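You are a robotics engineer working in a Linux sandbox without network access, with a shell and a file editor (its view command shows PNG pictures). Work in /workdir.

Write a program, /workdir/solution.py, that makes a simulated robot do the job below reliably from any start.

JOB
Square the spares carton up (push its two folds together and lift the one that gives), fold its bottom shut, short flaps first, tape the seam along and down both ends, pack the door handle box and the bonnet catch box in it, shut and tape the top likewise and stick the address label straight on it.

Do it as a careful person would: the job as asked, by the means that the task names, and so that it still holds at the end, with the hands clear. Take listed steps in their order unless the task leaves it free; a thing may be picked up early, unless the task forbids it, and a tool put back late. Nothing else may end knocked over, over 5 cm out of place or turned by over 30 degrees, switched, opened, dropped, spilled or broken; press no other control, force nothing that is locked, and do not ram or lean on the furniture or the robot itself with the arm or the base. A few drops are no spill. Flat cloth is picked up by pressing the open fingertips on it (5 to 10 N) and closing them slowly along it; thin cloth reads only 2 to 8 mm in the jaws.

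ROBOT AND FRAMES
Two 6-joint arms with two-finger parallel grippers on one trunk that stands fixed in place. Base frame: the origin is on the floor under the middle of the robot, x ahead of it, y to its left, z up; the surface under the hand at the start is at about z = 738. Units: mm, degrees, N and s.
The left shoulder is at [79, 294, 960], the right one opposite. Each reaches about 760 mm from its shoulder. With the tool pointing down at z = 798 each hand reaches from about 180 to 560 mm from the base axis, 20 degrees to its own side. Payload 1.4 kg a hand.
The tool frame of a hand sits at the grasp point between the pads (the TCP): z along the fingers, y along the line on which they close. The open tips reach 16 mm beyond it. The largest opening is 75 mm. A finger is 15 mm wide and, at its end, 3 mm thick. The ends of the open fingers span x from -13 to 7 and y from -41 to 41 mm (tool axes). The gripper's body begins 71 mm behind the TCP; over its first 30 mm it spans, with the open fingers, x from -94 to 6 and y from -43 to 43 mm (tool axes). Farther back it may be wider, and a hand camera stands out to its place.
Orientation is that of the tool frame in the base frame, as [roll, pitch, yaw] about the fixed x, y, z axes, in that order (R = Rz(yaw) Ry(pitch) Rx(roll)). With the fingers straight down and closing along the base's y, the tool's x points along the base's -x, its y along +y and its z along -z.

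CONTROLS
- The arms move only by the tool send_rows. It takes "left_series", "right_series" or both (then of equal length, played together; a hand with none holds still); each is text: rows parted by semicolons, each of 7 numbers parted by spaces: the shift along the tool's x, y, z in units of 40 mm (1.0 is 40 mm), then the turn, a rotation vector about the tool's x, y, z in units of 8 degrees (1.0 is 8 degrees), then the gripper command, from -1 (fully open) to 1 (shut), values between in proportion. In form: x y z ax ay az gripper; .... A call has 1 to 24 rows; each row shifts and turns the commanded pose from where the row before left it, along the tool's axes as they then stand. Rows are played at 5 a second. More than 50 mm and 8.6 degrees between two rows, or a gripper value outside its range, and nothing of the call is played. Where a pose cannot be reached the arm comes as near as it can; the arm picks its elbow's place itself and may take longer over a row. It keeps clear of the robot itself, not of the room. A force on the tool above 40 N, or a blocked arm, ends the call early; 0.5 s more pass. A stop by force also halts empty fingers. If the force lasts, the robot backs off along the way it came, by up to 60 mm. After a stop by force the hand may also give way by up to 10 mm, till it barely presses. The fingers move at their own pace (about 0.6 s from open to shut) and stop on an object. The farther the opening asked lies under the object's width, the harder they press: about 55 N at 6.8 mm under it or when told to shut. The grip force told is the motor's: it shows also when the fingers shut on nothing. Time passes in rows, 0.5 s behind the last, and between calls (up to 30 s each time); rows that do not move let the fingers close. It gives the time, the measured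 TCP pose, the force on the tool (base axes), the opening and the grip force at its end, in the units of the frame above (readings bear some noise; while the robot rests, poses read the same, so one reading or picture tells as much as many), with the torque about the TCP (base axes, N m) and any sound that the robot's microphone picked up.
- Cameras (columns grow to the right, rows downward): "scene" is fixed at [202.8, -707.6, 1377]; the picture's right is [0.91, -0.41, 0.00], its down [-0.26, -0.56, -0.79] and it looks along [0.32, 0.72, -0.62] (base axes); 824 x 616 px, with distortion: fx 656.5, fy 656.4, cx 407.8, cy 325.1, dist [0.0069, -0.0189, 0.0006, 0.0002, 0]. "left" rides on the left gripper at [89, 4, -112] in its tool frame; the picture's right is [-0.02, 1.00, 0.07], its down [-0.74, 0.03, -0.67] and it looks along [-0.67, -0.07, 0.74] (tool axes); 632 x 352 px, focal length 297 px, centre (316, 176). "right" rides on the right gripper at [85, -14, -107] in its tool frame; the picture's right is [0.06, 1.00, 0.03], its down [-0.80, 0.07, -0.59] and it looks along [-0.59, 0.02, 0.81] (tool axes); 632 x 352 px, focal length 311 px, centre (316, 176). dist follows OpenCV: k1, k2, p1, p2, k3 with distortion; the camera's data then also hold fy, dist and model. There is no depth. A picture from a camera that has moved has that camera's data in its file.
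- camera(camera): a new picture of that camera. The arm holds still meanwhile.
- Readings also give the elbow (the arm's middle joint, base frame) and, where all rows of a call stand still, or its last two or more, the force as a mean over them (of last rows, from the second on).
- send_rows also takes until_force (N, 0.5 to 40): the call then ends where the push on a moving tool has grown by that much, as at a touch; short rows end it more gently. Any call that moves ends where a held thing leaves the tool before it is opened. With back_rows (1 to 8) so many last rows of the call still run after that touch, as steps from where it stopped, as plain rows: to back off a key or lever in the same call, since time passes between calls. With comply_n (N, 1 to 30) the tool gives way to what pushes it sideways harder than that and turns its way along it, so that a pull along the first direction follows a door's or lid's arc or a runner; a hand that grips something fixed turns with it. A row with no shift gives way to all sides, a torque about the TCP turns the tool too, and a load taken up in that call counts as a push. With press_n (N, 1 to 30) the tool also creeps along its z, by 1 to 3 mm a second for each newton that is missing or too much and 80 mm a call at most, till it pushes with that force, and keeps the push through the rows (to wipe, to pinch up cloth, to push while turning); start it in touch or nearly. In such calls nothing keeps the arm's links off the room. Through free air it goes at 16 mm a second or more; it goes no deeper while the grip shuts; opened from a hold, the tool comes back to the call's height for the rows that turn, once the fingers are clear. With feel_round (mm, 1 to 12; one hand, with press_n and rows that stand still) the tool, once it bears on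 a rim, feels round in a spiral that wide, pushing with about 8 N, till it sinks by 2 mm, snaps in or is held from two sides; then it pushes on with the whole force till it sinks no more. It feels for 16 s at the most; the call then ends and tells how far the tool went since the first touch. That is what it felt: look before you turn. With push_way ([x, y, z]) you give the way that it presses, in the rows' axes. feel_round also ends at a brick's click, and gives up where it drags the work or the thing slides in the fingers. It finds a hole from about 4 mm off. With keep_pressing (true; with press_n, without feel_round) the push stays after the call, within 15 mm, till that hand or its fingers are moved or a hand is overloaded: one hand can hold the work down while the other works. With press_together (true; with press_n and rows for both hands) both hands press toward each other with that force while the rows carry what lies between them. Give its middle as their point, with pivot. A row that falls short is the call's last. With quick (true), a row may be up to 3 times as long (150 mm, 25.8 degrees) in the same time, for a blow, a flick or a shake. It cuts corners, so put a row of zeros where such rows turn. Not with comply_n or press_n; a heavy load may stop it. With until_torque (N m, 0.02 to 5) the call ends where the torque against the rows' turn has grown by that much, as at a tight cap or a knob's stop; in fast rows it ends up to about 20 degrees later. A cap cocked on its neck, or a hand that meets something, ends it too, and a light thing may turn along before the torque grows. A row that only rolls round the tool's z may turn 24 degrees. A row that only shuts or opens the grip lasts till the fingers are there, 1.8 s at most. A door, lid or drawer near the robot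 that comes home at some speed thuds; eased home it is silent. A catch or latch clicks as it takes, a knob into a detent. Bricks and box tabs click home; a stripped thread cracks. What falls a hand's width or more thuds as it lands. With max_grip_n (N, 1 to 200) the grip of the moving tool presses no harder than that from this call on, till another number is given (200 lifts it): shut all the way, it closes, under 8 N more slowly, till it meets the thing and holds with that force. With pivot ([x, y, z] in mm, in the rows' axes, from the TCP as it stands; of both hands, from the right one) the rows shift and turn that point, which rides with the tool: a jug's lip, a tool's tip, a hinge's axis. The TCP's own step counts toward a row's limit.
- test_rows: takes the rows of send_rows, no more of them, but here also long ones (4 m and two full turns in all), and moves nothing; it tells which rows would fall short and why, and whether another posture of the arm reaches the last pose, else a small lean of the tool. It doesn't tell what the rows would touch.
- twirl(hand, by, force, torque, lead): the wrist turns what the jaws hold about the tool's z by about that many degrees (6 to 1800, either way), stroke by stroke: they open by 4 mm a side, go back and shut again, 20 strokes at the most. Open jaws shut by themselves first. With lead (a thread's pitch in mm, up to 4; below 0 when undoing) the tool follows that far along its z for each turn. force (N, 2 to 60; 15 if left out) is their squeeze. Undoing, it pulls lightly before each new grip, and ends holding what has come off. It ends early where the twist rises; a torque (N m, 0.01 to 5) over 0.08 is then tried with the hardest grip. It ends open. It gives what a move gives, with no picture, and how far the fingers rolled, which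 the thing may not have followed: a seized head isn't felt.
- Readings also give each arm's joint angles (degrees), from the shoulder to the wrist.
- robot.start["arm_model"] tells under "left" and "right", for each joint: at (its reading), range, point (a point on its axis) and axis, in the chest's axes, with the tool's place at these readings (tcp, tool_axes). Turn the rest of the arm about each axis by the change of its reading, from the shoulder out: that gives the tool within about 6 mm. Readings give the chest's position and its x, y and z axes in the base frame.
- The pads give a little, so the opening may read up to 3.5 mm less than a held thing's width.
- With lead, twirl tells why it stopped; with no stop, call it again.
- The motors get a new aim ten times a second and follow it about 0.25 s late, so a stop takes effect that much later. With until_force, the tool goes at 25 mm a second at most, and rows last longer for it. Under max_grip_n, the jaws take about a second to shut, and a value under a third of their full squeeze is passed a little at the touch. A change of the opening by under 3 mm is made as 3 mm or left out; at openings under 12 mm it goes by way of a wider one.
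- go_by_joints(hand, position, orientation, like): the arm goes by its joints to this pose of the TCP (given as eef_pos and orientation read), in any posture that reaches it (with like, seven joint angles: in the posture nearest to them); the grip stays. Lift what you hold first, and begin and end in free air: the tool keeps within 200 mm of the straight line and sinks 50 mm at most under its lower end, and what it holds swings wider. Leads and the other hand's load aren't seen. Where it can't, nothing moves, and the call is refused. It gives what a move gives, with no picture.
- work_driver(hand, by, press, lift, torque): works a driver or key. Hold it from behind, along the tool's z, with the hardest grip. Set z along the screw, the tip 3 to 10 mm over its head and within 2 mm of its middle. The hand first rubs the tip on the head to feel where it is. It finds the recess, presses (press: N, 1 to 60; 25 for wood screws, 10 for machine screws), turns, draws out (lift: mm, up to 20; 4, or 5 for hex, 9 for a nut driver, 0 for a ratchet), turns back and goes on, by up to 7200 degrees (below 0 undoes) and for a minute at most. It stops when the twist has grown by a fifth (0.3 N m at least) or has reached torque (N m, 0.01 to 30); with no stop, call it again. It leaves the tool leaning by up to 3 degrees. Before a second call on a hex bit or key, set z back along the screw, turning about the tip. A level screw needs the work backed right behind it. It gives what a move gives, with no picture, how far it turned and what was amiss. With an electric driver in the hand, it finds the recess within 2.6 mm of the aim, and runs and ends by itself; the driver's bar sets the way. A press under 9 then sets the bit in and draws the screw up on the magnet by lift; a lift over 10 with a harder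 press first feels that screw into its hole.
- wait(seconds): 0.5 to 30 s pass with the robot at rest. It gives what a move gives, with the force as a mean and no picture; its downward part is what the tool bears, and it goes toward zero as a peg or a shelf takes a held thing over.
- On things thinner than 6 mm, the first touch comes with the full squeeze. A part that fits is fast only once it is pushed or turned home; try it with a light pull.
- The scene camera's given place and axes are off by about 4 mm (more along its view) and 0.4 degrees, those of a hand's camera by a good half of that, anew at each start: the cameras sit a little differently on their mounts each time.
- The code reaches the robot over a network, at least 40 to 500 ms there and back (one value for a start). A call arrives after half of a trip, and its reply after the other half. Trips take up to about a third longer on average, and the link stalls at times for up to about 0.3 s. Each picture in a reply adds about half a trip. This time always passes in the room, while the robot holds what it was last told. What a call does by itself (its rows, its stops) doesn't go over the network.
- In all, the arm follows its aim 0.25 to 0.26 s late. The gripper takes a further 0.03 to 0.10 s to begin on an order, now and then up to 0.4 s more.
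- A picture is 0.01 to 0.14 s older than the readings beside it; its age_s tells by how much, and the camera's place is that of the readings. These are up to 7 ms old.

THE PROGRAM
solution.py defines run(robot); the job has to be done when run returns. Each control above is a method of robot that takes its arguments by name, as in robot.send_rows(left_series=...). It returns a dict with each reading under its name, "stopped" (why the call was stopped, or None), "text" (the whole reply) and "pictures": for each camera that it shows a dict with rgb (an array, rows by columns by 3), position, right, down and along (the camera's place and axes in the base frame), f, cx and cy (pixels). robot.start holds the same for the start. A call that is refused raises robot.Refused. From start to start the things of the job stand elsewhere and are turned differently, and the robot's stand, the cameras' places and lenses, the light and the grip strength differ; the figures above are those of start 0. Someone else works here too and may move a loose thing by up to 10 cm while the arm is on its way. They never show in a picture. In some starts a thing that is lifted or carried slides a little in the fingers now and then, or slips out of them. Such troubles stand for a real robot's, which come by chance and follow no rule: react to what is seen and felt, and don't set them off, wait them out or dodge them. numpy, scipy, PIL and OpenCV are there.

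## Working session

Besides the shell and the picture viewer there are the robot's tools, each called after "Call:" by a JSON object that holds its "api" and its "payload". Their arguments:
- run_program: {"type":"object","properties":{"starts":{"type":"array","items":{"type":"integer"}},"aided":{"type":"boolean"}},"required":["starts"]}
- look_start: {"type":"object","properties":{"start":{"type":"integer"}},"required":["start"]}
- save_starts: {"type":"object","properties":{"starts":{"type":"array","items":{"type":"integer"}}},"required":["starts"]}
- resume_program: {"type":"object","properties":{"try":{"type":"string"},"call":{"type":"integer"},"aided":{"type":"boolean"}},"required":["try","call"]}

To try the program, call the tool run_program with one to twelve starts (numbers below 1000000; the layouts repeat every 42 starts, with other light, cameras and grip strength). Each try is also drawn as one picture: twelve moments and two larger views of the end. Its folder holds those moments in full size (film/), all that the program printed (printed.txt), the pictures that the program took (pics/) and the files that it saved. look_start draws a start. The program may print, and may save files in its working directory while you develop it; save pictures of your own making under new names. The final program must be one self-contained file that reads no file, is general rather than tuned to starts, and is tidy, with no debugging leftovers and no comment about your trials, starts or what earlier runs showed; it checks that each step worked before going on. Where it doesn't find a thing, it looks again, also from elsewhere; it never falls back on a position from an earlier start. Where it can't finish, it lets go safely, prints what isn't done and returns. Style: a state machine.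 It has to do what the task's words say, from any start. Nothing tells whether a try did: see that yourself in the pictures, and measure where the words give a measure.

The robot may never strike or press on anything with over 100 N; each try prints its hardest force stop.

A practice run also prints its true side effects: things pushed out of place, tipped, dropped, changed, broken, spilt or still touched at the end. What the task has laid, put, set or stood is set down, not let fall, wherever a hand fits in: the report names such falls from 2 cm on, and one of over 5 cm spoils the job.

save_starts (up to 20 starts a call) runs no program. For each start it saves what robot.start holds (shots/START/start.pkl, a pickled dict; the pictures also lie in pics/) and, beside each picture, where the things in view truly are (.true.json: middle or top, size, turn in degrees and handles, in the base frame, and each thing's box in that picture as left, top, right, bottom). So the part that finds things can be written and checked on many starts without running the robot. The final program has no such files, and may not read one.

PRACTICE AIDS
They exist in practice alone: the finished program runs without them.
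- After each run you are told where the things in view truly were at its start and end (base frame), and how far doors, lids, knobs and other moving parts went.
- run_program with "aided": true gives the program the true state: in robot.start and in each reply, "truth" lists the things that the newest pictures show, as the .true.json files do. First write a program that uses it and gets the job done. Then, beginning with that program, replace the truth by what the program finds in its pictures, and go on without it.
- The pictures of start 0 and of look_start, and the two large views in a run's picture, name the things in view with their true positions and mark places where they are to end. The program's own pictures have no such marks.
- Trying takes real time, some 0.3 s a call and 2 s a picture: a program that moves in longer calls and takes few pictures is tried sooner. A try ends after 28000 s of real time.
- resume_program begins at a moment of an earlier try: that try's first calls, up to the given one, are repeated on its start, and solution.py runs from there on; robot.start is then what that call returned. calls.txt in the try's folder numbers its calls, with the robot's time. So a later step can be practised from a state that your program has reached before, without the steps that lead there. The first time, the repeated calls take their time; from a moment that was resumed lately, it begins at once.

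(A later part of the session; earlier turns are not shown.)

Call:
{"api": "run_program", "payload": {"starts": [37,40,1,4,10,12,9,11,13,16], "aided": true}}

```text
start 37: the program ran to its end; ended at 1819 s after 940 calls; force stops 0; side effects: none; picture: runs/078_start37/film.png
truly, at the start (base frame, mm): spares carton middle [394.0, -71.0, 737.0], turned -96.0 degrees; door handle box middle [381.0, 189.0, 753.0], turned 134.0 degrees; spares carton inside top [349.0, -66.0, 814.0], turned -96.0 degrees; bonnet catch box middle [317.0, 99.0, 754.0], turned -169.0 degrees; address label middle [521.0, 107.0, 811.0], turned -103.0 degrees; spares carton front bottom flap middle [305.0, -61.0, 737.0], turned to 0.0 degrees (shut 90.0, open 0.0); spares carton left bottom flap middle [312.0, -32.0, 744.0], turned to 0.0 degrees (shut 90.0, open 0.0); spares carton back bottom flap middle [289.0, -210.0, 746.0], turned to 0.0 degrees (shut 90.0, open 0.0); spares carton left wall middle [397.0, -41.0, 744.0], turned to 2.0 degrees (shut 90.0, open 0.0); spares carton back wall middle [377.0, -220.0, 746.0], turned to 178.0 degrees (shut 90.0, open 0.0); spares carton right bottom flap middle [290.0, -241.0, 740.0], turned to -0.0 degrees (shut 90.0, open 0.0); spares carton right wall middle [374.0, -250.0, 740.0], turned to 2.0 degrees (shut 90.0, open 0.0); spares carton left top flap middle [481.0, -50.0, 744.0], turned to 0.0 degrees (shut 90.0, open 0.0); spares carton front top flap middle [482.0, -81.0, 737.0], turned to 0.0 degrees (shut 90.0, open 0.0); spares carton back top flap middle [466.0, -230.0, 746.0], turned to 0.0 degrees (shut 90.0, open 0.0); spares carton right top flap middle [459.0, -259.0, 740.0], turned to -0.0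 degrees (shut 90.0, open 0.0)
truly, at the end (base frame, mm): spares carton middle [459.0, -61.0, 788.0], turned -46.0 degrees; address label middle [429.0, -94.0, 841.0], turned -136.0 degrees; spares carton back top flap middle [380.0, -145.0, 838.0], turned to 90.2 degrees (shut 90.0, open 0.0); spares carton back wall middle [353.0, -171.0, 788.0], turned to 91.8 degrees (shut 90.0, open 0.0); spares carton left top flap middle [359.0, -66.0, 835.0], turned to 90.0 degrees (shut 90.0, open 0.0); spares carton right top flap middle [453.0, -166.0, 835.0], turned to 90.0 degrees (shut 90.0, open 0.0); spares carton left wall middle [331.0, -40.0, 788.0], turned to 88.2 degrees (shut 90.0, open 0.0); spares carton front top flap middle [432.0, -87.0, 838.0], turned to 90.3 degrees (shut 90.0, open 0.0); blue tape gun middle [397.0, -535.0, 765.0], turned 71.0 degrees; spares carton right wall middle [481.0, -192.0, 788.0], turned to 88.2 degrees (shut 90.0, open 0.0)
truly, parts that move: spares carton front bottom flap turns from 90 (shut) to 0 (open) degrees: 0 at the start, -15.3 to 90.3 on the way, 90 at the end; spares carton left bottom flap turns from 90 (shut) to 0 (open) degrees: 0 at the start, -15.2 to 148.8 on the way, 89.7 at the end; spares carton back bottom flap turns from 90 (shut) to 0 (open) degrees: 0 at the start, -19.3 to 90.3 on the way, 90 at the end; spares carton left wall turns from 90 (shut) to 0 (open) degrees: 2 at the start, 2 to 135 on the way, 88.2 at the end; spares carton back wall turns from 90 (shut) to 0 (open) degrees: 178 at the start, 45 to 178 on the way, 91.8 at the end; spares carton right bottom flap turns from 90 (shut) to 0 (open) degrees: -0 at the start, -0.6 to 145.3 on the way, 89.7 at the end; spares carton right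 wall turns from 90 (shut) to 0 (open) degrees: 2 at the start, 2 to 135 on the way, 88.2 at the end; spares carton left top flap turns from 90 (shut) to 0 (open) degrees: 0 at the start, -15.5 to 149.2 on the way, 90 at the end

start 40: the program ran to its end; ended at 1476 s after 769 calls; force stops 0; side effects: parcel handle on the floor; picture: runs/078_start40/film.png
truly, at the start (base frame, mm): spares carton middle [492.0, -204.0, 741.0], turned -76.0 degrees; door handle box middle [453.0, -4.0, 756.0], turned -89.0 degrees; spares carton inside top [449.0, -215.0, 817.0], turned -76.0 degrees; bonnet catch box middle [418.0, 168.0, 757.0], turned -55.0 degrees; address label middle [612.0, 80.0, 814.0], turned -84.0 degrees; spares carton left bottom flap middle [402.0, -196.0, 747.0], turned to 0.0 degrees (shut 90.0, open 0.0); spares carton front bottom flap middle [406.0, -226.0, 741.0], turned to 0.0 degrees (shut 90.0, open 0.0); spares carton left wall middle [485.0, -175.0, 747.0], turned to 2.0 degrees (shut 90.0, open 0.0); spares carton back bottom flap middle [442.0, -371.0, 750.0], turned to 0.0 degrees (shut 90.0, open 0.0); spares carton right bottom flap middle [453.0, -400.0, 743.0], turned to -0.0 degrees (shut 90.0, open 0.0); spares carton back wall middle [528.0, -350.0, 750.0], turned to 178.0 degrees (shut 90.0, open 0.0); spares carton left top flap middle [567.0, -155.0, 747.0], turned to 0.0 degrees (shut 90.0, open 0.0); spares carton front top flap middle [578.0, -183.0, 741.0], turned to 0.0 degrees (shut 90.0, open 0.0); spares carton right wall middle [536.0, -379.0, 743.0], turned to 2.0 degrees (shut 90.0, open 0.0); label feeder middle [638.0, 83.0, 776.0], turned -84.0 degrees; spares carton back top flap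 middle [615.0, -329.0, 750.0], turned to 0.0 degrees (shut 90.0, open 0.0)
truly, at the end (base frame, mm): spares carton middle [410.0, -188.0, 791.0], turned -41.0 degrees; door handle box middle [204.0, -302.0, 16.0], turned 3.0 degrees; spares carton inside top [360.0, -246.0, 747.0], turned -41.0 degrees; bonnet catch box middle [418.0, 168.0, 757.0], turned -55.0 degrees; address label middle [612.0, 81.0, 814.0], turned -84.0 degrees; spares carton front top flap middle [408.0, -190.0, 880.0], turned to 4.1 degrees (shut 90.0, open 0.0); spares carton right top flap middle [443.0, -317.0, 876.0], turned to 1.3 degrees (shut 90.0, open 0.0); spares carton left top flap middle [282.0, -179.0, 876.0], turned to 1.5 degrees (shut 90.0, open 0.0); spares carton back top flap middle [318.0, -304.0, 880.0], turned to 7.2 degrees (shut 90.0, open 0.0); spares carton right wall middle [443.0, -318.0, 791.0], turned to 87.5 degrees (shut 90.0, open 0.0); spares carton front bottom flap middle [385.0, -216.0, 741.0], turned to 90.2 degrees (shut 90.0, open 0.0); spares carton left wall middle [281.0, -178.0, 791.0], turned to 87.5 degrees (shut 90.0, open 0.0); spares carton right bottom flap middle [413.0, -294.0, 744.0], turned to 89.9 degrees (shut 90.0, open 0.0); spares carton back wall middle [315.0, -308.0, 791.0], turned to 92.5 degrees (shut 90.0, open 0.0); spares carton back bottom flap middle [340.0, -279.0, 741.0], turned to 90.2 degrees (shut 90.0, open 0.0); spares carton left bottom flap middle [311.0, -202.0, 744.0], turned to 89.9 degrees (shut 90.0, open 0.0)
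truly, parts that move: spares carton left bottom flap turns from 90 (shut) to 0 (open) degrees: 0 at the start, -16.3 to 147.8 on the way, 89.9 at the end; spares carton front bottom flap turns from 90 (shut) to 0 (open) degrees: 0 at the start, -14.1 to 90.3 on the way, 90.2 at the end; spares carton left wall turns from 90 (shut) to 0 (open) degrees: 2 at the start, 2 to 135 on the way, 87.5 at the end; spares carton back bottom flap turns from 90 (shut) to 0 (open) degrees: 0 at the start, -19.4 to 90.3 on the way, 90.2 at the end; spares carton right bottom flap turns from 90 (shut) to 0 (open) degrees: -0 at the start, -0 to 144.1 on the way, 89.9 at the end; spares carton back wall turns from 90 (shut) to 0 (open) degrees: 178 at the start, 45 to 178 on the way, 92.5 at the end; spares carton left top flap turns from 90 (shut) to 0 (open) degrees: 0 at the start, -2.7 to 2.7 on the way, 1.5 at the end; spares carton front top flap turns from 90 (shut) to 0 (open) degrees: 0 at the start, -8.2 to 5.4 on the way, 4.1 at the end

start 1: the program ran to its end; ended at 1954 s after 968 calls; force stops 0; side effects: none; picture: runs/078_start1/film.png
truly, at the start (base frame, mm): spares carton middle [415.0, -253.0, 740.0], turned -87.0 degrees; door handle box middle [530.0, -107.0, 757.0], turned -27.0 degrees; spares carton inside top [370.0, -255.0, 817.0], turned -87.0 degrees; bonnet catch box middle [306.0, -69.0, 758.0], turned 122.0 degrees; address label middle [583.0, 36.0, 813.0], turned -76.0 degrees; spares carton left bottom flap middle [328.0, -227.0, 746.0], turned to 0.0 degrees (shut 90.0, open 0.0); spares carton front bottom flap middle [326.0, -258.0, 740.0], turned to 0.0 degrees (shut 90.0, open 0.0); spares carton left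 wall middle [413.0, -223.0, 746.0], turned to 2.0 degrees (shut 90.0, open 0.0); spares carton back bottom flap middle [335.0, -407.0, 749.0], turned to 0.0 degrees (shut 90.0, open 0.0); spares carton back wall middle [423.0, -402.0, 749.0], turned to 178.0 degrees (shut 90.0, open 0.0); spares carton left top flap middle [498.0, -218.0, 746.0], turned to 0.0 degrees (shut 90.0, open 0.0); spares carton front top flap middle [503.0, -248.0, 740.0], turned to 0.0 degrees (shut 90.0, open 0.0); spares carton back top flap middle [512.0, -397.0, 749.0], turned to 0.0 degrees (shut 90.0, open 0.0)
truly, at the end (base frame, mm): spares carton middle [478.0, -45.0, 790.0], turned -44.0 degrees; door handle box middle [462.0, -87.0, 764.0], turned 135.0 degrees; bonnet catch box middle [415.0, -128.0, 765.0], turned -46.0 degrees; address label middle [583.0, 36.0, 813.0], turned -76.0 degrees; spares carton left top flap middle [377.0, -53.0, 837.0], turned to 90.0 degrees (shut 90.0, open 0.0); spares carton back top flap middle [395.0, -136.0, 864.0], turned to 53.0 degrees (shut 90.0, open 0.0); spares carton front top flap middle [456.0, -67.0, 864.0], turned to 53.2 degrees (shut 90.0, open 0.0); blue tape gun middle [770.0, -604.0, 765.0], turned 75.0 degrees; spares carton left wall middle [349.0, -27.0, 790.0], turned to 88.2 degrees (shut 90.0, open 0.0); spares carton right top flap middle [474.0, -150.0, 838.0], turned to 88.4 degrees (shut 90.0, open 0.0); spares carton back wall middle [373.0, -158.0, 790.0], turned to 91.8 degrees (shut 90.0, open 0.0); spares carton front bottom flap middle [451.0, -73.0, 740.0], turned to 90.0 degrees (shut 90.0, open 0.0); spares carton right bottom flap middle [474.0, -150.0, 744.0], turned to 89.7 degrees (shut 90.0,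 open 0.0); leaflet middle [854.0, -264.0, 871.0], turned -79.0 degrees; label feeder middle [608.0, 42.0, 776.0], turned -76.0 degrees
truly, parts that move: spares carton left bottom flap turns from 90 (shut) to 0 (open) degrees: 0 at the start, -15.5 to 149.1 on the way, 89.7 at the end; spares carton front bottom flap turns from 90 (shut) to 0 (open) degrees: 0 at the start, -13.8 to 90.3 on the way, 90 at the end; spares carton left wall turns from 90 (shut) to 0 (open) degrees: 2 at the start, 2 to 135 on the way, 88.2 at the end; spares carton back bottom flap turns from 90 (shut) to 0 (open) degrees: 0 at the start, -17.3 to 90.3 on the way, 90 at the end; spares carton back wall turns from 90 (shut) to 0 (open) degrees: 178 at the start, 45 to 178 on the way, 91.8 at the end; spares carton left top flap turns from 90 (shut) to 0 (open) degrees: 0 at the start, -15.5 to 149.4 on the way, 90 at the end; spares carton front top flap turns from 90 (shut) to 0 (open) degrees: 0 at the start, -1 to 90.3 on the way, 53.2 at the end; spares carton back top flap turns from 90 (shut) to 0 (open) degrees: 0 at the start, -9 to 90.3 on the way, 53 at the end

start 4: the program ran to its end; ended at 2306 s after 1064 calls; force stops 0; side effects: none; picture: runs/078_start4/film.png
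truly, at the start (base frame, mm): spares carton middle [392.0, -265.0, 735.0], turned -12.0 degrees; door handle box middle [471.0, -19.0, 752.0], turned -176.0 degrees; spares carton inside top [383.0, -308.0, 812.0], turned -12.0 degrees; bonnet catch box middle [599.0, 89.0, 753.0], turned -165.0 degrees; address label middle [611.0, -66.0, 809.0], turned -96.0 degrees; spares carton left bottom flap middle [344.0, -341.0, 742.0], turned to 0.0 degrees (shut 90.0, open 0.0); spares carton left wall middle [363.0, -258.0, 742.0], turned to 2.0 degrees (shut 90.0, open 0.0); spares carton front bottom flap middle [373.0, -351.0, 735.0], turned to 0.0 degrees (shut 90.0, open 0.0); spares carton left top flap middle [381.0, -175.0, 742.0], turned to 0.0 degrees (shut 90.0, open 0.0); spares carton front top flap middle [411.0, -178.0, 735.0], turned to 0.0 degrees (shut 90.0, open 0.0); spares carton back bottom flap middle [519.0, -384.0, 744.0], turned to 0.0 degrees (shut 90.0, open 0.0); spares carton back wall middle [539.0, -297.0, 744.0], turned to 178.0 degrees (shut 90.0, open 0.0); spares carton back top flap middle [558.0, -210.0, 744.0], turned to 0.0 degrees (shut 90.0, open 0.0); spares carton right bottom flap middle [550.0, -387.0, 738.0], turned to -0.0 degrees (shut 90.0, open 0.0); blue tape gun middle [438.0, -623.0, 762.0], turned 24.0 degrees; label feeder middle [637.0, -68.0, 771.0], turned -96.0 degrees
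truly, at the end (base frame, mm): spares carton middle [434.0, -134.0, 786.0], turned -43.0 degrees; address label middle [403.0, -164.0, 839.0], turned -134.0 degrees; spares carton back top flap middle [361.0, -224.0, 836.0], turned to 90.2 degrees (shut 90.0, open 0.0); spares carton left top flap middle [335.0, -146.0, 833.0], turned to 90.0 degrees (shut 90.0, open 0.0); spares carton back wall middle [335.0, -252.0, 786.0], turned to 92.5 degrees (shut 90.0, open 0.0); spares carton right top flap middle [434.0, -241.0, 833.0], turned to 89.9 degrees (shut 90.0, open 0.0); spares carton front top flap middle [408.0, -163.0, 836.0], turned to 90.1 degrees (shut 90.0, open 0.0); spares carton left wall middle [306.0, -121.0, 786.0], turned to 87.5 degrees (shut 90.0, open 0.0); spares carton right wall middle [463.0, -265.0, 786.0], turned to 87.5 degrees (shut 90.0, open 0.0)
truly, parts that move: spares carton left bottom flap turns from 90 (shut) to 0 (open) degrees: 0 at the start, -15.7 to 149 on the way, 89.7 at the end; spares carton left wall turns from 90 (shut) to 0 (open) degrees: 2 at the start, 2 to 135 on the way, 87.5 at the end; spares carton front bottom flap turns from 90 (shut) to 0 (open) degrees: 0 at the start, -14.9 to 90.3 on the way, 90 at the end; spares carton left top flap turns from 90 (shut) to 0 (open) degrees: 0 at the start, -15.5 to 149.5 on the way, 90 at the end; spares carton front top flap turns from 90 (shut) to 0 (open) degrees: 0 at the start, -18.2 to 90.3 on the way, 90.1 at the end; spares carton back bottom flap turns from 90 (shut) to 0 (open) degrees: 0 at the start, -20.2 to 90.3 on the way, 90 at the end; spares carton back wall turns from 90 (shut) to 0 (open) degrees: 178 at the start, 45 to 178 on the way, 92.5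 at the end; spares carton back top flap turns from 90 (shut) to 0 (open) degrees: 0 at the start, -8.5 to 90.3 on the way, 90.2 at the end

start 10: the program ran to its end; ended at 2139 s after 1038 calls; force stops 0; side effects: none; picture: runs/078_start10/film.png
truly, at the start (base frame, mm): door handle box middle [561.0, 186.0, 766.0], turned 98.0 degrees; spares carton inside top [402.0, -194.0, 825.0], turned 111.0 degrees; bonnet catch box middle [414.0, 97.0, 767.0], turned -43.0 degrees; address label middle [650.0, -15.0, 822.0], turned -113.0 degrees; spares carton right bottom flap middle [377.0, -11.0, 751.0], turned to -0.0 degrees (shut 90.0, open 0.0); spares carton left top flap middle [292.0, -268.0, 755.0], turned to 0.0 degrees (shut 90.0, open 0.0); spares carton right wall middle [297.0, -41.0, 751.0], turned to 2.0 degrees (shut 90.0, open 0.0); spares carton back bottom flap middle [391.0, -38.0, 758.0], turned to 0.0 degrees (shut 90.0, open 0.0); spares carton left wall middle [371.0, -238.0, 755.0], turned to 2.0 degrees (shut 90.0, open 0.0); spares carton front top flap middle [278.0, -241.0, 749.0], turned to 0.0 degrees (shut 90.0, open 0.0); spares carton back wall middle [308.0, -70.0, 758.0], turned to 178.0 degrees (shut 90.0, open 0.0); spares carton left bottom flap middle [451.0, -208.0, 755.0], turned to 0.0 degrees (shut 90.0, open 0.0); spares carton front bottom flap middle [444.0, -179.0, 749.0], turned to 0.0 degrees (shut 90.0, open 0.0); spares carton back top flap middle [225.0, -101.0, 758.0], turned to 0.0 degrees (shut 90.0, open 0.0); leaflet middle [522.0, -457.0, 879.0], turned -153.0 degrees; blue tape gun middle [124.0, -514.0, 776.0], turned -16.0 degrees
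truly, at the end (base frame, mm): spares carton middle [476.0, -35.0, 799.0], turned -44.0 degrees; address label middle [452.0, -71.0, 852.0], turned -138.0 degrees; spares carton back top flap middle [401.0, -123.0, 850.0], turned to 90.2 degrees (shut 90.0, open 0.0); spares carton back wall middle [375.0, -150.0, 799.0], turned to 92.4 degrees (shut 90.0, open 0.0); blue tape gun middle [124.0, -513.0, 776.0], turned -14.0 degrees; spares carton right top flap middle [474.0, -141.0, 846.0], turned to 89.9 degrees (shut 90.0, open 0.0); spares carton left top flap middle [377.0, -44.0, 846.0], turned to 89.9 degrees (shut 90.0, open 0.0); spares carton left wall middle [348.0, -19.0, 799.0], turned to 87.6 degrees (shut 90.0, open 0.0); spares carton front top flap middle [450.0, -63.0, 850.0], turned to 89.9 degrees (shut 90.0, open 0.0); leaflet middle [522.0, -457.0, 879.0], turned -153.0 degrees; spares carton right wall middle [503.0, -167.0, 799.0], turned to 87.6 degrees (shut 90.0, open 0.0)
truly, parts that move: spares carton right bottom flap turns from 90 (shut) to 0 (open) degrees: -0 at the start, -0.3 to 144.8 on the way, 89.7 at the end; spares carton left top flap turns from 90 (shut) to 0 (open) degrees: 0 at the start, -15.1 to 134.5 on the way, 89.9 at the end; spares carton right wall turns from 90 (shut) to 0 (open) degrees: 2 at the start, 2 to 92.2 on the way, 87.6 at the end; spares carton back bottom flap turns from 90 (shut) to 0 (open) degrees: 0 at the start, -15 to 90.3 on the way, 90 at the end; spares carton left wall turns from 90 (shut) to 0 (open) degrees: 2 at the start, 2 to 135 on the way, 87.6 at the end; spares carton front top flap turns from 90 (shut) to 0 (open) degrees: 0 at the start, -2 to 90.3 on the way, 89.9 at the end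; spares carton back wall turns from 90 (shut) to 0 (open) degrees: 178 at the start, 45 to 178 on the way, 92.4 at the end; spares carton left bottom flap turns from 90 (shut) to 0 (open) degrees: 0 at the start, -15.1 to 149.9 on the way, 89.7 at the end

start 12: the program ran to its end; ended at 1905 s after 1017 calls; force stops 2, the hardest at 58 N; side effects: none; picture: runs/078_start12/film.png
truly, at the start (base frame, mm): spares carton middle [335.0, -171.0, 744.0], turned -123.0 degrees; door handle box middle [697.0, 36.0, 762.0], turned -107.0 degrees; spares carton inside top [298.0, -147.0, 821.0], turned -123.0 degrees; bonnet catch box middle [459.0, 1.0, 763.0], turned 107.0 degrees; address label middle [679.0, -119.0, 818.0], turned -146.0 degrees; spares carton left wall middle [352.0, -146.0, 751.0], turned to 2.0 degrees (shut 90.0, open 0.0); spares carton left top flap middle [423.0, -193.0, 751.0], turned to 0.0 degrees (shut 90.0, open 0.0); spares carton front top flap middle [410.0, -220.0, 744.0], turned to 0.0 degrees (shut 90.0, open 0.0); spares carton back wall middle [253.0, -296.0, 753.0], turned to 178.0 degrees (shut 90.0, open 0.0); spares carton left bottom flap middle [281.0, -99.0, 751.0], turned to 0.0 degrees (shut 90.0, open 0.0); spares carton front bottom flap middle [261.0, -122.0, 744.0], turned to 0.0 degrees (shut 90.0, open 0.0); spares carton back top flap middle [327.0, -345.0, 753.0], turned to 0.0 degrees (shut 90.0, open 0.0); spares carton back bottom flap middle [179.0, -247.0, 753.0], turned to 0.0 degrees (shut 90.0, open 0.0); spares carton right top flap middle [307.0, -368.0, 747.0], turned to -0.0 degrees (shut 90.0, open 0.0); blue tape gun middle [188.0, -523.0, 771.0], turned -12.0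 degrees; label feeder middle [693.0, -141.0, 780.0], turned -146.0 degrees
truly, at the end (base frame, mm): spares carton middle [473.0, -47.0, 795.0], turned -45.0 degrees; door handle box middle [453.0, -80.0, 769.0], turned 136.0 degrees; bonnet catch box middle [408.0, -126.0, 770.0], turned -45.0 degrees; address label middle [679.0, -119.0, 818.0], turned -146.0 degrees; blue tape gun middle [339.0, -556.0, 771.0], turned 39.0 degrees; leaflet middle [698.0, -469.0, 875.0], turned -141.0 degrees; spares carton left top flap middle [373.0, -53.0, 843.0], turned to 88.7 degrees (shut 90.0, open 0.0); spares carton left wall middle [345.0, -28.0, 795.0], turned to 87.6 degrees (shut 90.0, open 0.0); spares carton back wall middle [368.0, -159.0, 795.0], turned to 92.4 degrees (shut 90.0, open 0.0); spares carton front top flap middle [451.0, -68.0, 868.0], turned to 53.1 degrees (shut 90.0, open 0.0)
truly, parts that move: spares carton left wall turns from 90 (shut) to 0 (open) degrees: 2 at the start, 2 to 135 on the way, 87.6 at the end; spares carton left top flap turns from 90 (shut) to 0 (open) degrees: 0 at the start, -14.8 to 134.1 on the way, 88.7 at the end; spares carton front top flap turns from 90 (shut) to 0 (open) degrees: 0 at the start, -1.1 to 90.3 on the way, 53.1 at the end; spares carton back wall turns from 90 (shut) to 0 (open) degrees: 178 at the start, 45 to 178 on the way, 92.4 at the end; spares carton left bottom flap turns from 90 (shut) to 0 (open) degrees: 0 at the start, -15.5 to 149.2 on the way, 89.7 at the end; spares carton front bottom flap turns from 90 (shut) to 0 (open) degrees: 0 at the start, -15 to 90.3 on the way, 90 at the end; spares carton back top flap turns from 90 (shut) to 0 (open) degrees: 0 at the start, -8.9 to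 90.3 on the way, 53 at the end; spares carton back bottom flap turns from 90 (shut) to 0 (open) degrees: 0 at the start, -17.3 to 90.3 on the way, 90 at the end

start 9: the program ran to its end; ended at 2391 s after 1060 calls; force stops 0; side effects: none; picture: runs/078_start9/film.png
truly, at the start (base frame, mm): spares carton middle [434.0, -2.0, 744.0], turned -66.0 degrees; door handle box middle [412.0, 299.0, 760.0], turned 9.0 degrees; spares carton inside top [393.0, -20.0, 821.0], turned -66.0 degrees; bonnet catch box middle [356.0, 184.0, 761.0], turned -30.0 degrees; address label middle [608.0, 197.0, 817.0], turned -72.0 degrees; spares carton left bottom flap middle [344.0, -9.0, 751.0], turned to 0.0 degrees (shut 90.0, open 0.0); spares carton front bottom flap middle [352.0, -38.0, 744.0], turned to 0.0 degrees (shut 90.0, open 0.0); spares carton left wall middle [422.0, 25.0, 751.0], turned to 2.0 degrees (shut 90.0, open 0.0); spares carton back bottom flap middle [413.0, -175.0, 753.0], turned to 0.0 degrees (shut 90.0, open 0.0); spares carton right bottom flap middle [428.0, -201.0, 747.0], turned to -0.0 degrees (shut 90.0, open 0.0); spares carton back wall middle [494.0, -139.0, 753.0], turned to 178.0 degrees (shut 90.0, open 0.0); spares carton left top flap middle [500.0, 60.0, 751.0], turned to 0.0 degrees (shut 90.0, open 0.0); spares carton front top flap middle [515.0, 33.0, 744.0], turned to 0.0 degrees (shut 90.0, open 0.0); spares carton right wall middle [506.0, -167.0, 747.0], turned to 2.0 degrees (shut 90.0, open 0.0); label feeder middle [632.0, 205.0, 780.0], turned -72.0 degrees; spares carton back top flap middle [575.0, -104.0, 753.0], turned to 0.0 degrees (shut 90.0, open 0.0)
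truly, at the end (base frame, mm): spares carton middle [466.0, -43.0, 795.0], turned -45.0 degrees; address label middle [438.0, -76.0, 847.0], turned -135.0 degrees; spares carton back top flap middle [389.0, -129.0, 845.0], turned to 90.2 degrees (shut 90.0, open 0.0); spares carton back wall middle [362.0, -157.0, 795.0], turned to 92.6 degrees (shut 90.0, open 0.0); spares carton right top flap middle [461.0, -149.0, 841.0], turned to 90.0 degrees (shut 90.0, open 0.0); spares carton left top flap middle [366.0, -50.0, 841.0], turned to 90.0 degrees (shut 90.0, open 0.0); spares carton left wall middle [338.0, -25.0, 795.0], turned to 87.4 degrees (shut 90.0, open 0.0); spares carton front top flap middle [439.0, -70.0, 845.0], turned to 90.3 degrees (shut 90.0, open 0.0); spares carton right wall middle [490.0, -175.0, 795.0], turned to 87.4 degrees (shut 90.0, open 0.0)
truly, parts that move: spares carton left bottom flap turns from 90 (shut) to 0 (open) degrees: 0 at the start, -15.5 to 148.7 on the way, 89.7 at the end; spares carton front bottom flap turns from 90 (shut) to 0 (open) degrees: 0 at the start, -14.3 to 90.3 on the way, 90 at the end; spares carton left wall turns from 90 (shut) to 0 (open) degrees: 2 at the start, 2 to 135 on the way, 87.4 at the end; spares carton back bottom flap turns from 90 (shut) to 0 (open) degrees: 0 at the start, -20 to 90.3 on the way, 90 at the end; spares carton right bottom flap turns from 90 (shut) to 0 (open) degrees: -0 at the start, -0.4 to 144.5 on the way, 89.7 at the end; spares carton back wall turns from 90 (shut) to 0 (open) degrees: 178 at the start, 45 to 178 on the way, 92.6 at the end; spares carton left top flap turns from 90 (shut) to 0 (open) degrees: 0 at the start, -15.5 to 138.1 on the way, 90 at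 the end; spares carton front top flap turns from 90 (shut) to 0 (open) degrees: 0 at the start, -0.8 to 90.3 on the way, 90.3 at the end

start 11: the program ran to its end; ended at 1288 s after 612 calls; force stops 0; side effects: none; picture: runs/078_start11/film.png
truly, at the start (base frame, mm): spares carton middle [512.0, -81.0, 738.0], turned -85.0 degrees; door handle box middle [367.0, 89.0, 754.0], turned 142.0 degrees; spares carton inside top [467.0, -85.0, 814.0], turned -85.0 degrees; bonnet catch box middle [349.0, 217.0, 755.0], turned 108.0 degrees; address label middle [494.0, 187.0, 811.0], turned -101.0 degrees; label feeder middle [519.0, 182.0, 773.0], turned -101.0 degrees; spares carton left bottom flap middle [424.0, -58.0, 744.0], turned to 0.0 degrees (shut 90.0, open 0.0); spares carton front bottom flap middle [423.0, -89.0, 738.0], turned to 0.0 degrees (shut 90.0, open 0.0); spares carton left wall middle [509.0, -51.0, 744.0], turned to 2.0 degrees (shut 90.0, open 0.0); spares carton back bottom flap middle [436.0, -238.0, 747.0], turned to 0.0 degrees (shut 90.0, open 0.0); spares carton right bottom flap middle [442.0, -268.0, 740.0], turned to -0.0 degrees (shut 90.0, open 0.0); spares carton back wall middle [524.0, -230.0, 747.0], turned to 178.0 degrees (shut 90.0, open 0.0); spares carton left top flap middle [594.0, -44.0, 744.0], turned to 0.0 degrees (shut 90.0, open 0.0); spares carton right wall middle [527.0, -261.0, 740.0], turned to 2.0 degrees (shut 90.0, open 0.0); spares carton front top flap middle [600.0, -73.0, 738.0], turned to 0.0 degrees (shut 90.0, open 0.0)
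truly, at the end (base frame, mm): spares carton middle [505.0, -69.0, 788.0], turned -50.0 degrees; door handle box middle [367.0, 90.0, 754.0], turned 143.0 degrees; bonnet catch box middle [349.0, 217.0, 755.0], turned 108.0 degrees; address label middle [494.0, 187.0, 811.0], turned -101.0 degrees; spares carton left wall middle [378.0, -36.0, 788.0], turned to 89.8 degrees (shut 90.0, open 0.0); spares carton left top flap middle [378.0, -37.0, 873.0], turned to 0.9 degrees (shut 90.0, open 0.0); spares carton left bottom flap middle [402.0, -66.0, 741.0], turned to 90.0 degrees (shut 90.0, open 0.0); label feeder middle [519.0, 182.0, 773.0], turned -101.0 degrees; spares carton front top flap middle [505.0, -69.0, 877.0], turned to 1.1 degrees (shut 90.0, open 0.0); spares carton front bottom flap middle [476.0, -93.0, 738.0], turned to 90.2 degrees (shut 90.0, open 0.0); spares carton back wall middle [388.0, -168.0, 788.0], turned to 90.2 degrees (shut 90.0, open 0.0); spares carton back top flap middle [388.0, -168.0, 877.0], turned to 0.4 degrees (shut 90.0, open 0.0); spares carton right bottom flap middle [490.0, -171.0, 741.0], turned to 90.0 degrees (shut 90.0, open 0.0); spares carton right wall middle [515.0, -200.0, 788.0], turned to 89.8 degrees (shut 90.0, open 0.0); spares carton right top flap middle [515.0, -200.0, 873.0], turned to -0.0 degrees (shut 90.0, open 0.0)
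truly, parts that move: spares carton left bottom flap turns from 90 (shut) to 0 (open) degrees: 0 at the start, -15.4 to 148.7 on the way, 90 at the end; spares carton front bottom flap turns from 90 (shut) to 0 (open) degrees: 0 at the start, -13.5 to 90.3 on the way, 90.2 at the end; spares carton left wall turns from 90 (shut) to 0 (open) degrees: 2 at the start, 2 to 135 on the way, 89.8 at the end; spares carton back bottom flap turns from 90 (shut) to 0 (open) degrees: 0 at the start, -16.6 to 90.3 on the way, 90.3 at the end; spares carton right bottom flap turns from 90 (shut) to 0 (open) degrees: -0 at the start, -0 to 144.6 on the way, 90 at the end; spares carton back wall turns from 90 (shut) to 0 (open) degrees: 178 at the start, 45 to 178 on the way, 90.2 at the end; spares carton left top flap turns from 90 (shut) to 0 (open) degrees: 0 at the start, 0 to 0.9 on the way, 0.9 at the end; spares carton right wall turns from 90 (shut) to 0 (open) degrees: 2 at the start, 2 to 135 on the way, 89.8 at the end

start 13: the program ran to its end; ended at 2338 s after 1141 calls; force stops 0; side effects: none; picture: runs/078_start13/film.png
truly, at the start (base frame, mm): spares carton middle [394.0, -155.0, 740.0], turned -100.0 degrees; door handle box middle [347.0, 103.0, 755.0], turned -130.0 degrees; spares carton inside top [350.0, -148.0, 817.0], turned -100.0 degrees; bonnet catch box middle [358.0, 258.0, 756.0], turned 29.0 degrees; address label middle [545.0, 205.0, 814.0], turned -101.0 degrees; spares carton left bottom flap middle [316.0, -111.0, 747.0], turned to 0.0 degrees (shut 90.0, open 0.0); spares carton front bottom flap middle [307.0, -140.0, 740.0], turned to 0.0 degrees (shut 90.0, open 0.0); label feeder middle [571.0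, 199.0, 776.0], turned -101.0 degrees; spares carton left wall middle [399.0, -126.0, 747.0], turned to 2.0 degrees (shut 90.0, open 0.0); spares carton back bottom flap middle [281.0, -288.0, 749.0], turned to 0.0 degrees (shut 90.0, open 0.0); spares carton right bottom flap middle [280.0, -318.0, 743.0], turned to -0.0 degrees (shut 90.0, open 0.0); spares carton back wall middle [368.0, -303.0, 749.0], turned to 178.0 degrees (shut 90.0, open 0.0); spares carton left top flap middle [483.0, -140.0, 747.0], turned to 0.0 degrees (shut 90.0, open 0.0); spares carton front top flap middle [482.0, -171.0, 740.0], turned to 0.0 degrees (shut 90.0, open 0.0); spares carton right wall middle [363.0, -333.0, 743.0], turned to 2.0 degrees (shut 90.0, open 0.0); spares carton back top flap middle [456.0, -318.0, 749.0], turned to 0.0 degrees (shut 90.0, open 0.0)
truly, at the end (base frame, mm): spares carton middle [482.0, 13.0, 791.0], turned -49.0 degrees; door handle box middle [452.0, -75.0, 762.0], turned 133.0 degrees; bonnet catch box middle [432.0, -122.0, 763.0], turned -47.0 degrees; address label middle [545.0, 205.0, 814.0], turned -101.0 degrees; spares carton back top flap middle [367.0, -93.0, 880.0], turned to -5.5 degrees (shut 90.0, open 0.0); spares carton left top flap middle [382.0, 14.0, 838.0], turned to 89.3 degrees (shut 90.0, open 0.0); spares carton front top flap middle [503.0, 31.0, 869.0], turned to -44.9 degrees (shut 90.0, open 0.0); spares carton left wall middle [356.0, 42.0, 791.0], turned to 88.1 degrees (shut 90.0, open 0.0); spares carton back wall middle [369.0, -91.0, 791.0], turned to 91.9 degrees (shut 90.0, open 0.0); spares carton right top flap middle [470.0, -92.0, 842.0], turned to 83.0 degrees (shut 90.0, open 0.0); spares carton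 left bottom flap middle [382.0, 14.0, 744.0], turned to 89.7 degrees (shut 90.0, open 0.0); spares carton right wall middle [496.0, -120.0, 791.0], turned to 88.1 degrees (shut 90.0, open 0.0); spares carton back bottom flap middle [398.0, -66.0, 740.0], turned to 89.9 degrees (shut 90.0, open 0.0); spares carton front bottom flap middle [454.0, -12.0, 740.0], turned to 89.9 degrees (shut 90.0, open 0.0); spares carton right bottom flap middle [470.0, -91.0, 744.0], turned to 89.7 degrees (shut 90.0, open 0.0); label feeder middle [571.0, 199.0, 776.0], turned -101.0 degrees
truly, parts that move: spares carton left bottom flap turns from 90 (shut) to 0 (open) degrees: 0 at the start, -15.5 to 148.4 on the way, 89.7 at the end; spares carton front bottom flap turns from 90 (shut) to 0 (open) degrees: 0 at the start, -14.5 to 90.3 on the way, 89.9 at the end; spares carton left wall turns from 90 (shut) to 0 (open) degrees: 2 at the start, 2 to 135 on the way, 88.1 at the end; spares carton back bottom flap turns from 90 (shut) to 0 (open) degrees: 0 at the start, -17.4 to 90.3 on the way, 89.9 at the end; spares carton right bottom flap turns from 90 (shut) to 0 (open) degrees: -0 at the start, -0.3 to 143.7 on the way, 89.7 at the end; spares carton back wall turns from 90 (shut) to 0 (open) degrees: 178 at the start, 45 to 178 on the way, 91.9 at the end; spares carton left top flap turns from 90 (shut) to 0 (open) degrees: 0 at the start, -15.6 to 148.8 on the way, 89.3 at the end; spares carton front top flap turns from 90 (shut) to 0 (open) degrees: 0 at the start, -84.7 to 3 on the way, -44.9 at the end

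start 16: the program ran to its end; ended at 1202 s after 614 calls; force stops 0; side effects: parcel gun is still touched; picture: runs/078_start16/film.png
truly, at the start (base frame, mm): spares carton middle [453.0, -25.0, 739.0], turned -117.0 degrees; door handle box middle [454.0, 204.0, 756.0], turned 168.0 degrees; spares carton inside top [413.0, -5.0, 816.0], turned -117.0 degrees; bonnet catch box middle [611.0, -99.0, 757.0], turned -92.0 degrees; address label middle [631.0, 85.0, 813.0], turned -97.0 degrees; spares carton back bottom flap middle [306.0, -119.0, 749.0], turned to 0.0 degrees (shut 90.0, open 0.0); spares carton right bottom flap middle [296.0, -148.0, 742.0], turned to -0.0 degrees (shut 90.0, open 0.0); spares carton back wall middle [386.0, -159.0, 749.0], turned to 178.0 degrees (shut 90.0, open 0.0); spares carton right wall middle [372.0, -186.0, 742.0], turned to 2.0 degrees (shut 90.0, open 0.0); spares carton left bottom flap middle [391.0, 40.0, 746.0], turned to 0.0 degrees (shut 90.0, open 0.0); spares carton front bottom flap middle [374.0, 15.0, 739.0], turned to 0.0 degrees (shut 90.0, open 0.0); spares carton back top flap middle [465.0, -199.0, 749.0], turned to 0.0 degrees (shut 90.0, open 0.0); spares carton right top flap middle [448.0, -224.0, 742.0], turned to -0.0 degrees (shut 90.0, open 0.0); spares carton left wall middle [466.0, 2.0, 746.0], turned to 2.0 degrees (shut 90.0, open 0.0); spares carton front top flap middle [532.0, -65.0, 739.0], turned to 0.0 degrees (shut 90.0, open 0.0); spares carton left top flap middle [542.0, -36.0, 746.0], turned to 0.0 degrees (shut 90.0, open 0.0)
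truly, at the end (base frame, mm): spares carton middle [352.0, -158.0, 864.0], turned -44.0 degrees; door handle box middle [454.0, 204.0, 756.0], turned 168.0 degrees; spares carton inside top [406.0, -103.0, 909.0], turned -44.0 degrees; bonnet catch box middle [312.0, 142.0, 757.0], turned -63.0 degrees; address label middle [631.0, 85.0, 813.0], turned -97.0 degrees; blue tape gun middle [525.0, -216.0, 1139.0], turned -24.0 degrees; spares carton left bottom flap middle [358.0, -59.0, 912.0], turned to 89.1 degrees (shut 90.0, open 0.0); spares carton front bottom flap middle [374.0, -136.0, 938.0], turned to 53.2 degrees (shut 90.0, open 0.0); spares carton back bottom flap middle [443.0, -75.0, 938.0], turned to 53.1 degrees (shut 90.0, open 0.0); spares carton right bottom flap middle [459.0, -153.0, 912.0], turned to 88.8 degrees (shut 90.0, open 0.0); spares carton back wall middle [465.0, -53.0, 864.0], turned to 92.6 degrees (shut 90.0, open 0.0); spares carton right wall middle [485.0, -181.0, 864.0], turned to 87.4 degrees (shut 90.0, open 0.0); spares carton front top flap middle [353.0, -158.0, 775.0], turned to 1.1 degrees (shut 90.0, open 0.0); spares carton right top flap middle [485.0, -181.0, 779.0], turned to -0.0 degrees (shut 90.0, open 0.0); label feeder middle [657.0, 82.0, 775.0], turned -97.0 degrees
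truly, parts that move: spares carton back bottom flap turns from 90 (shut) to 0 (open) degrees: 0 at the start, -14.5 to 90.3 on the way, 53.1 at the end; spares carton right bottom flap turns from 90 (shut) to 0 (open) degrees: -0 at the start, -0.1 to 144.1 on the way, 88.8 at the end; spares carton back wall turns from 90 (shut) to 0 (open) degrees: 178 at the start, 45 to 178 on the way, 92.6 at the end; spares carton right wall turns from 90 (shut) to 0 (open) degrees: 2 at the start, 2 to 135 on the way, 87.4 at the end; spares carton left bottom flap turns from 90 (shut) to 0 (open) degrees: 0 at the start, -15.4 to 148.8 on the way, 89.1 at the end; spares carton front bottom flap turns from 90 (shut) to 0 (open) degrees: 0 at the start, -13.8 to 90.3 on the way, 53.2 at the end; spares carton back top flap turns from 90 (shut) to 0 (open) degrees: 0 at the start, -9.6 to 1.6 on the way, 1.3 at the end; spares carton right top flap turns from 90 (shut) to 0 (open) degrees: -0 at the start, -0 to -0 on the way, -0 at the end
```

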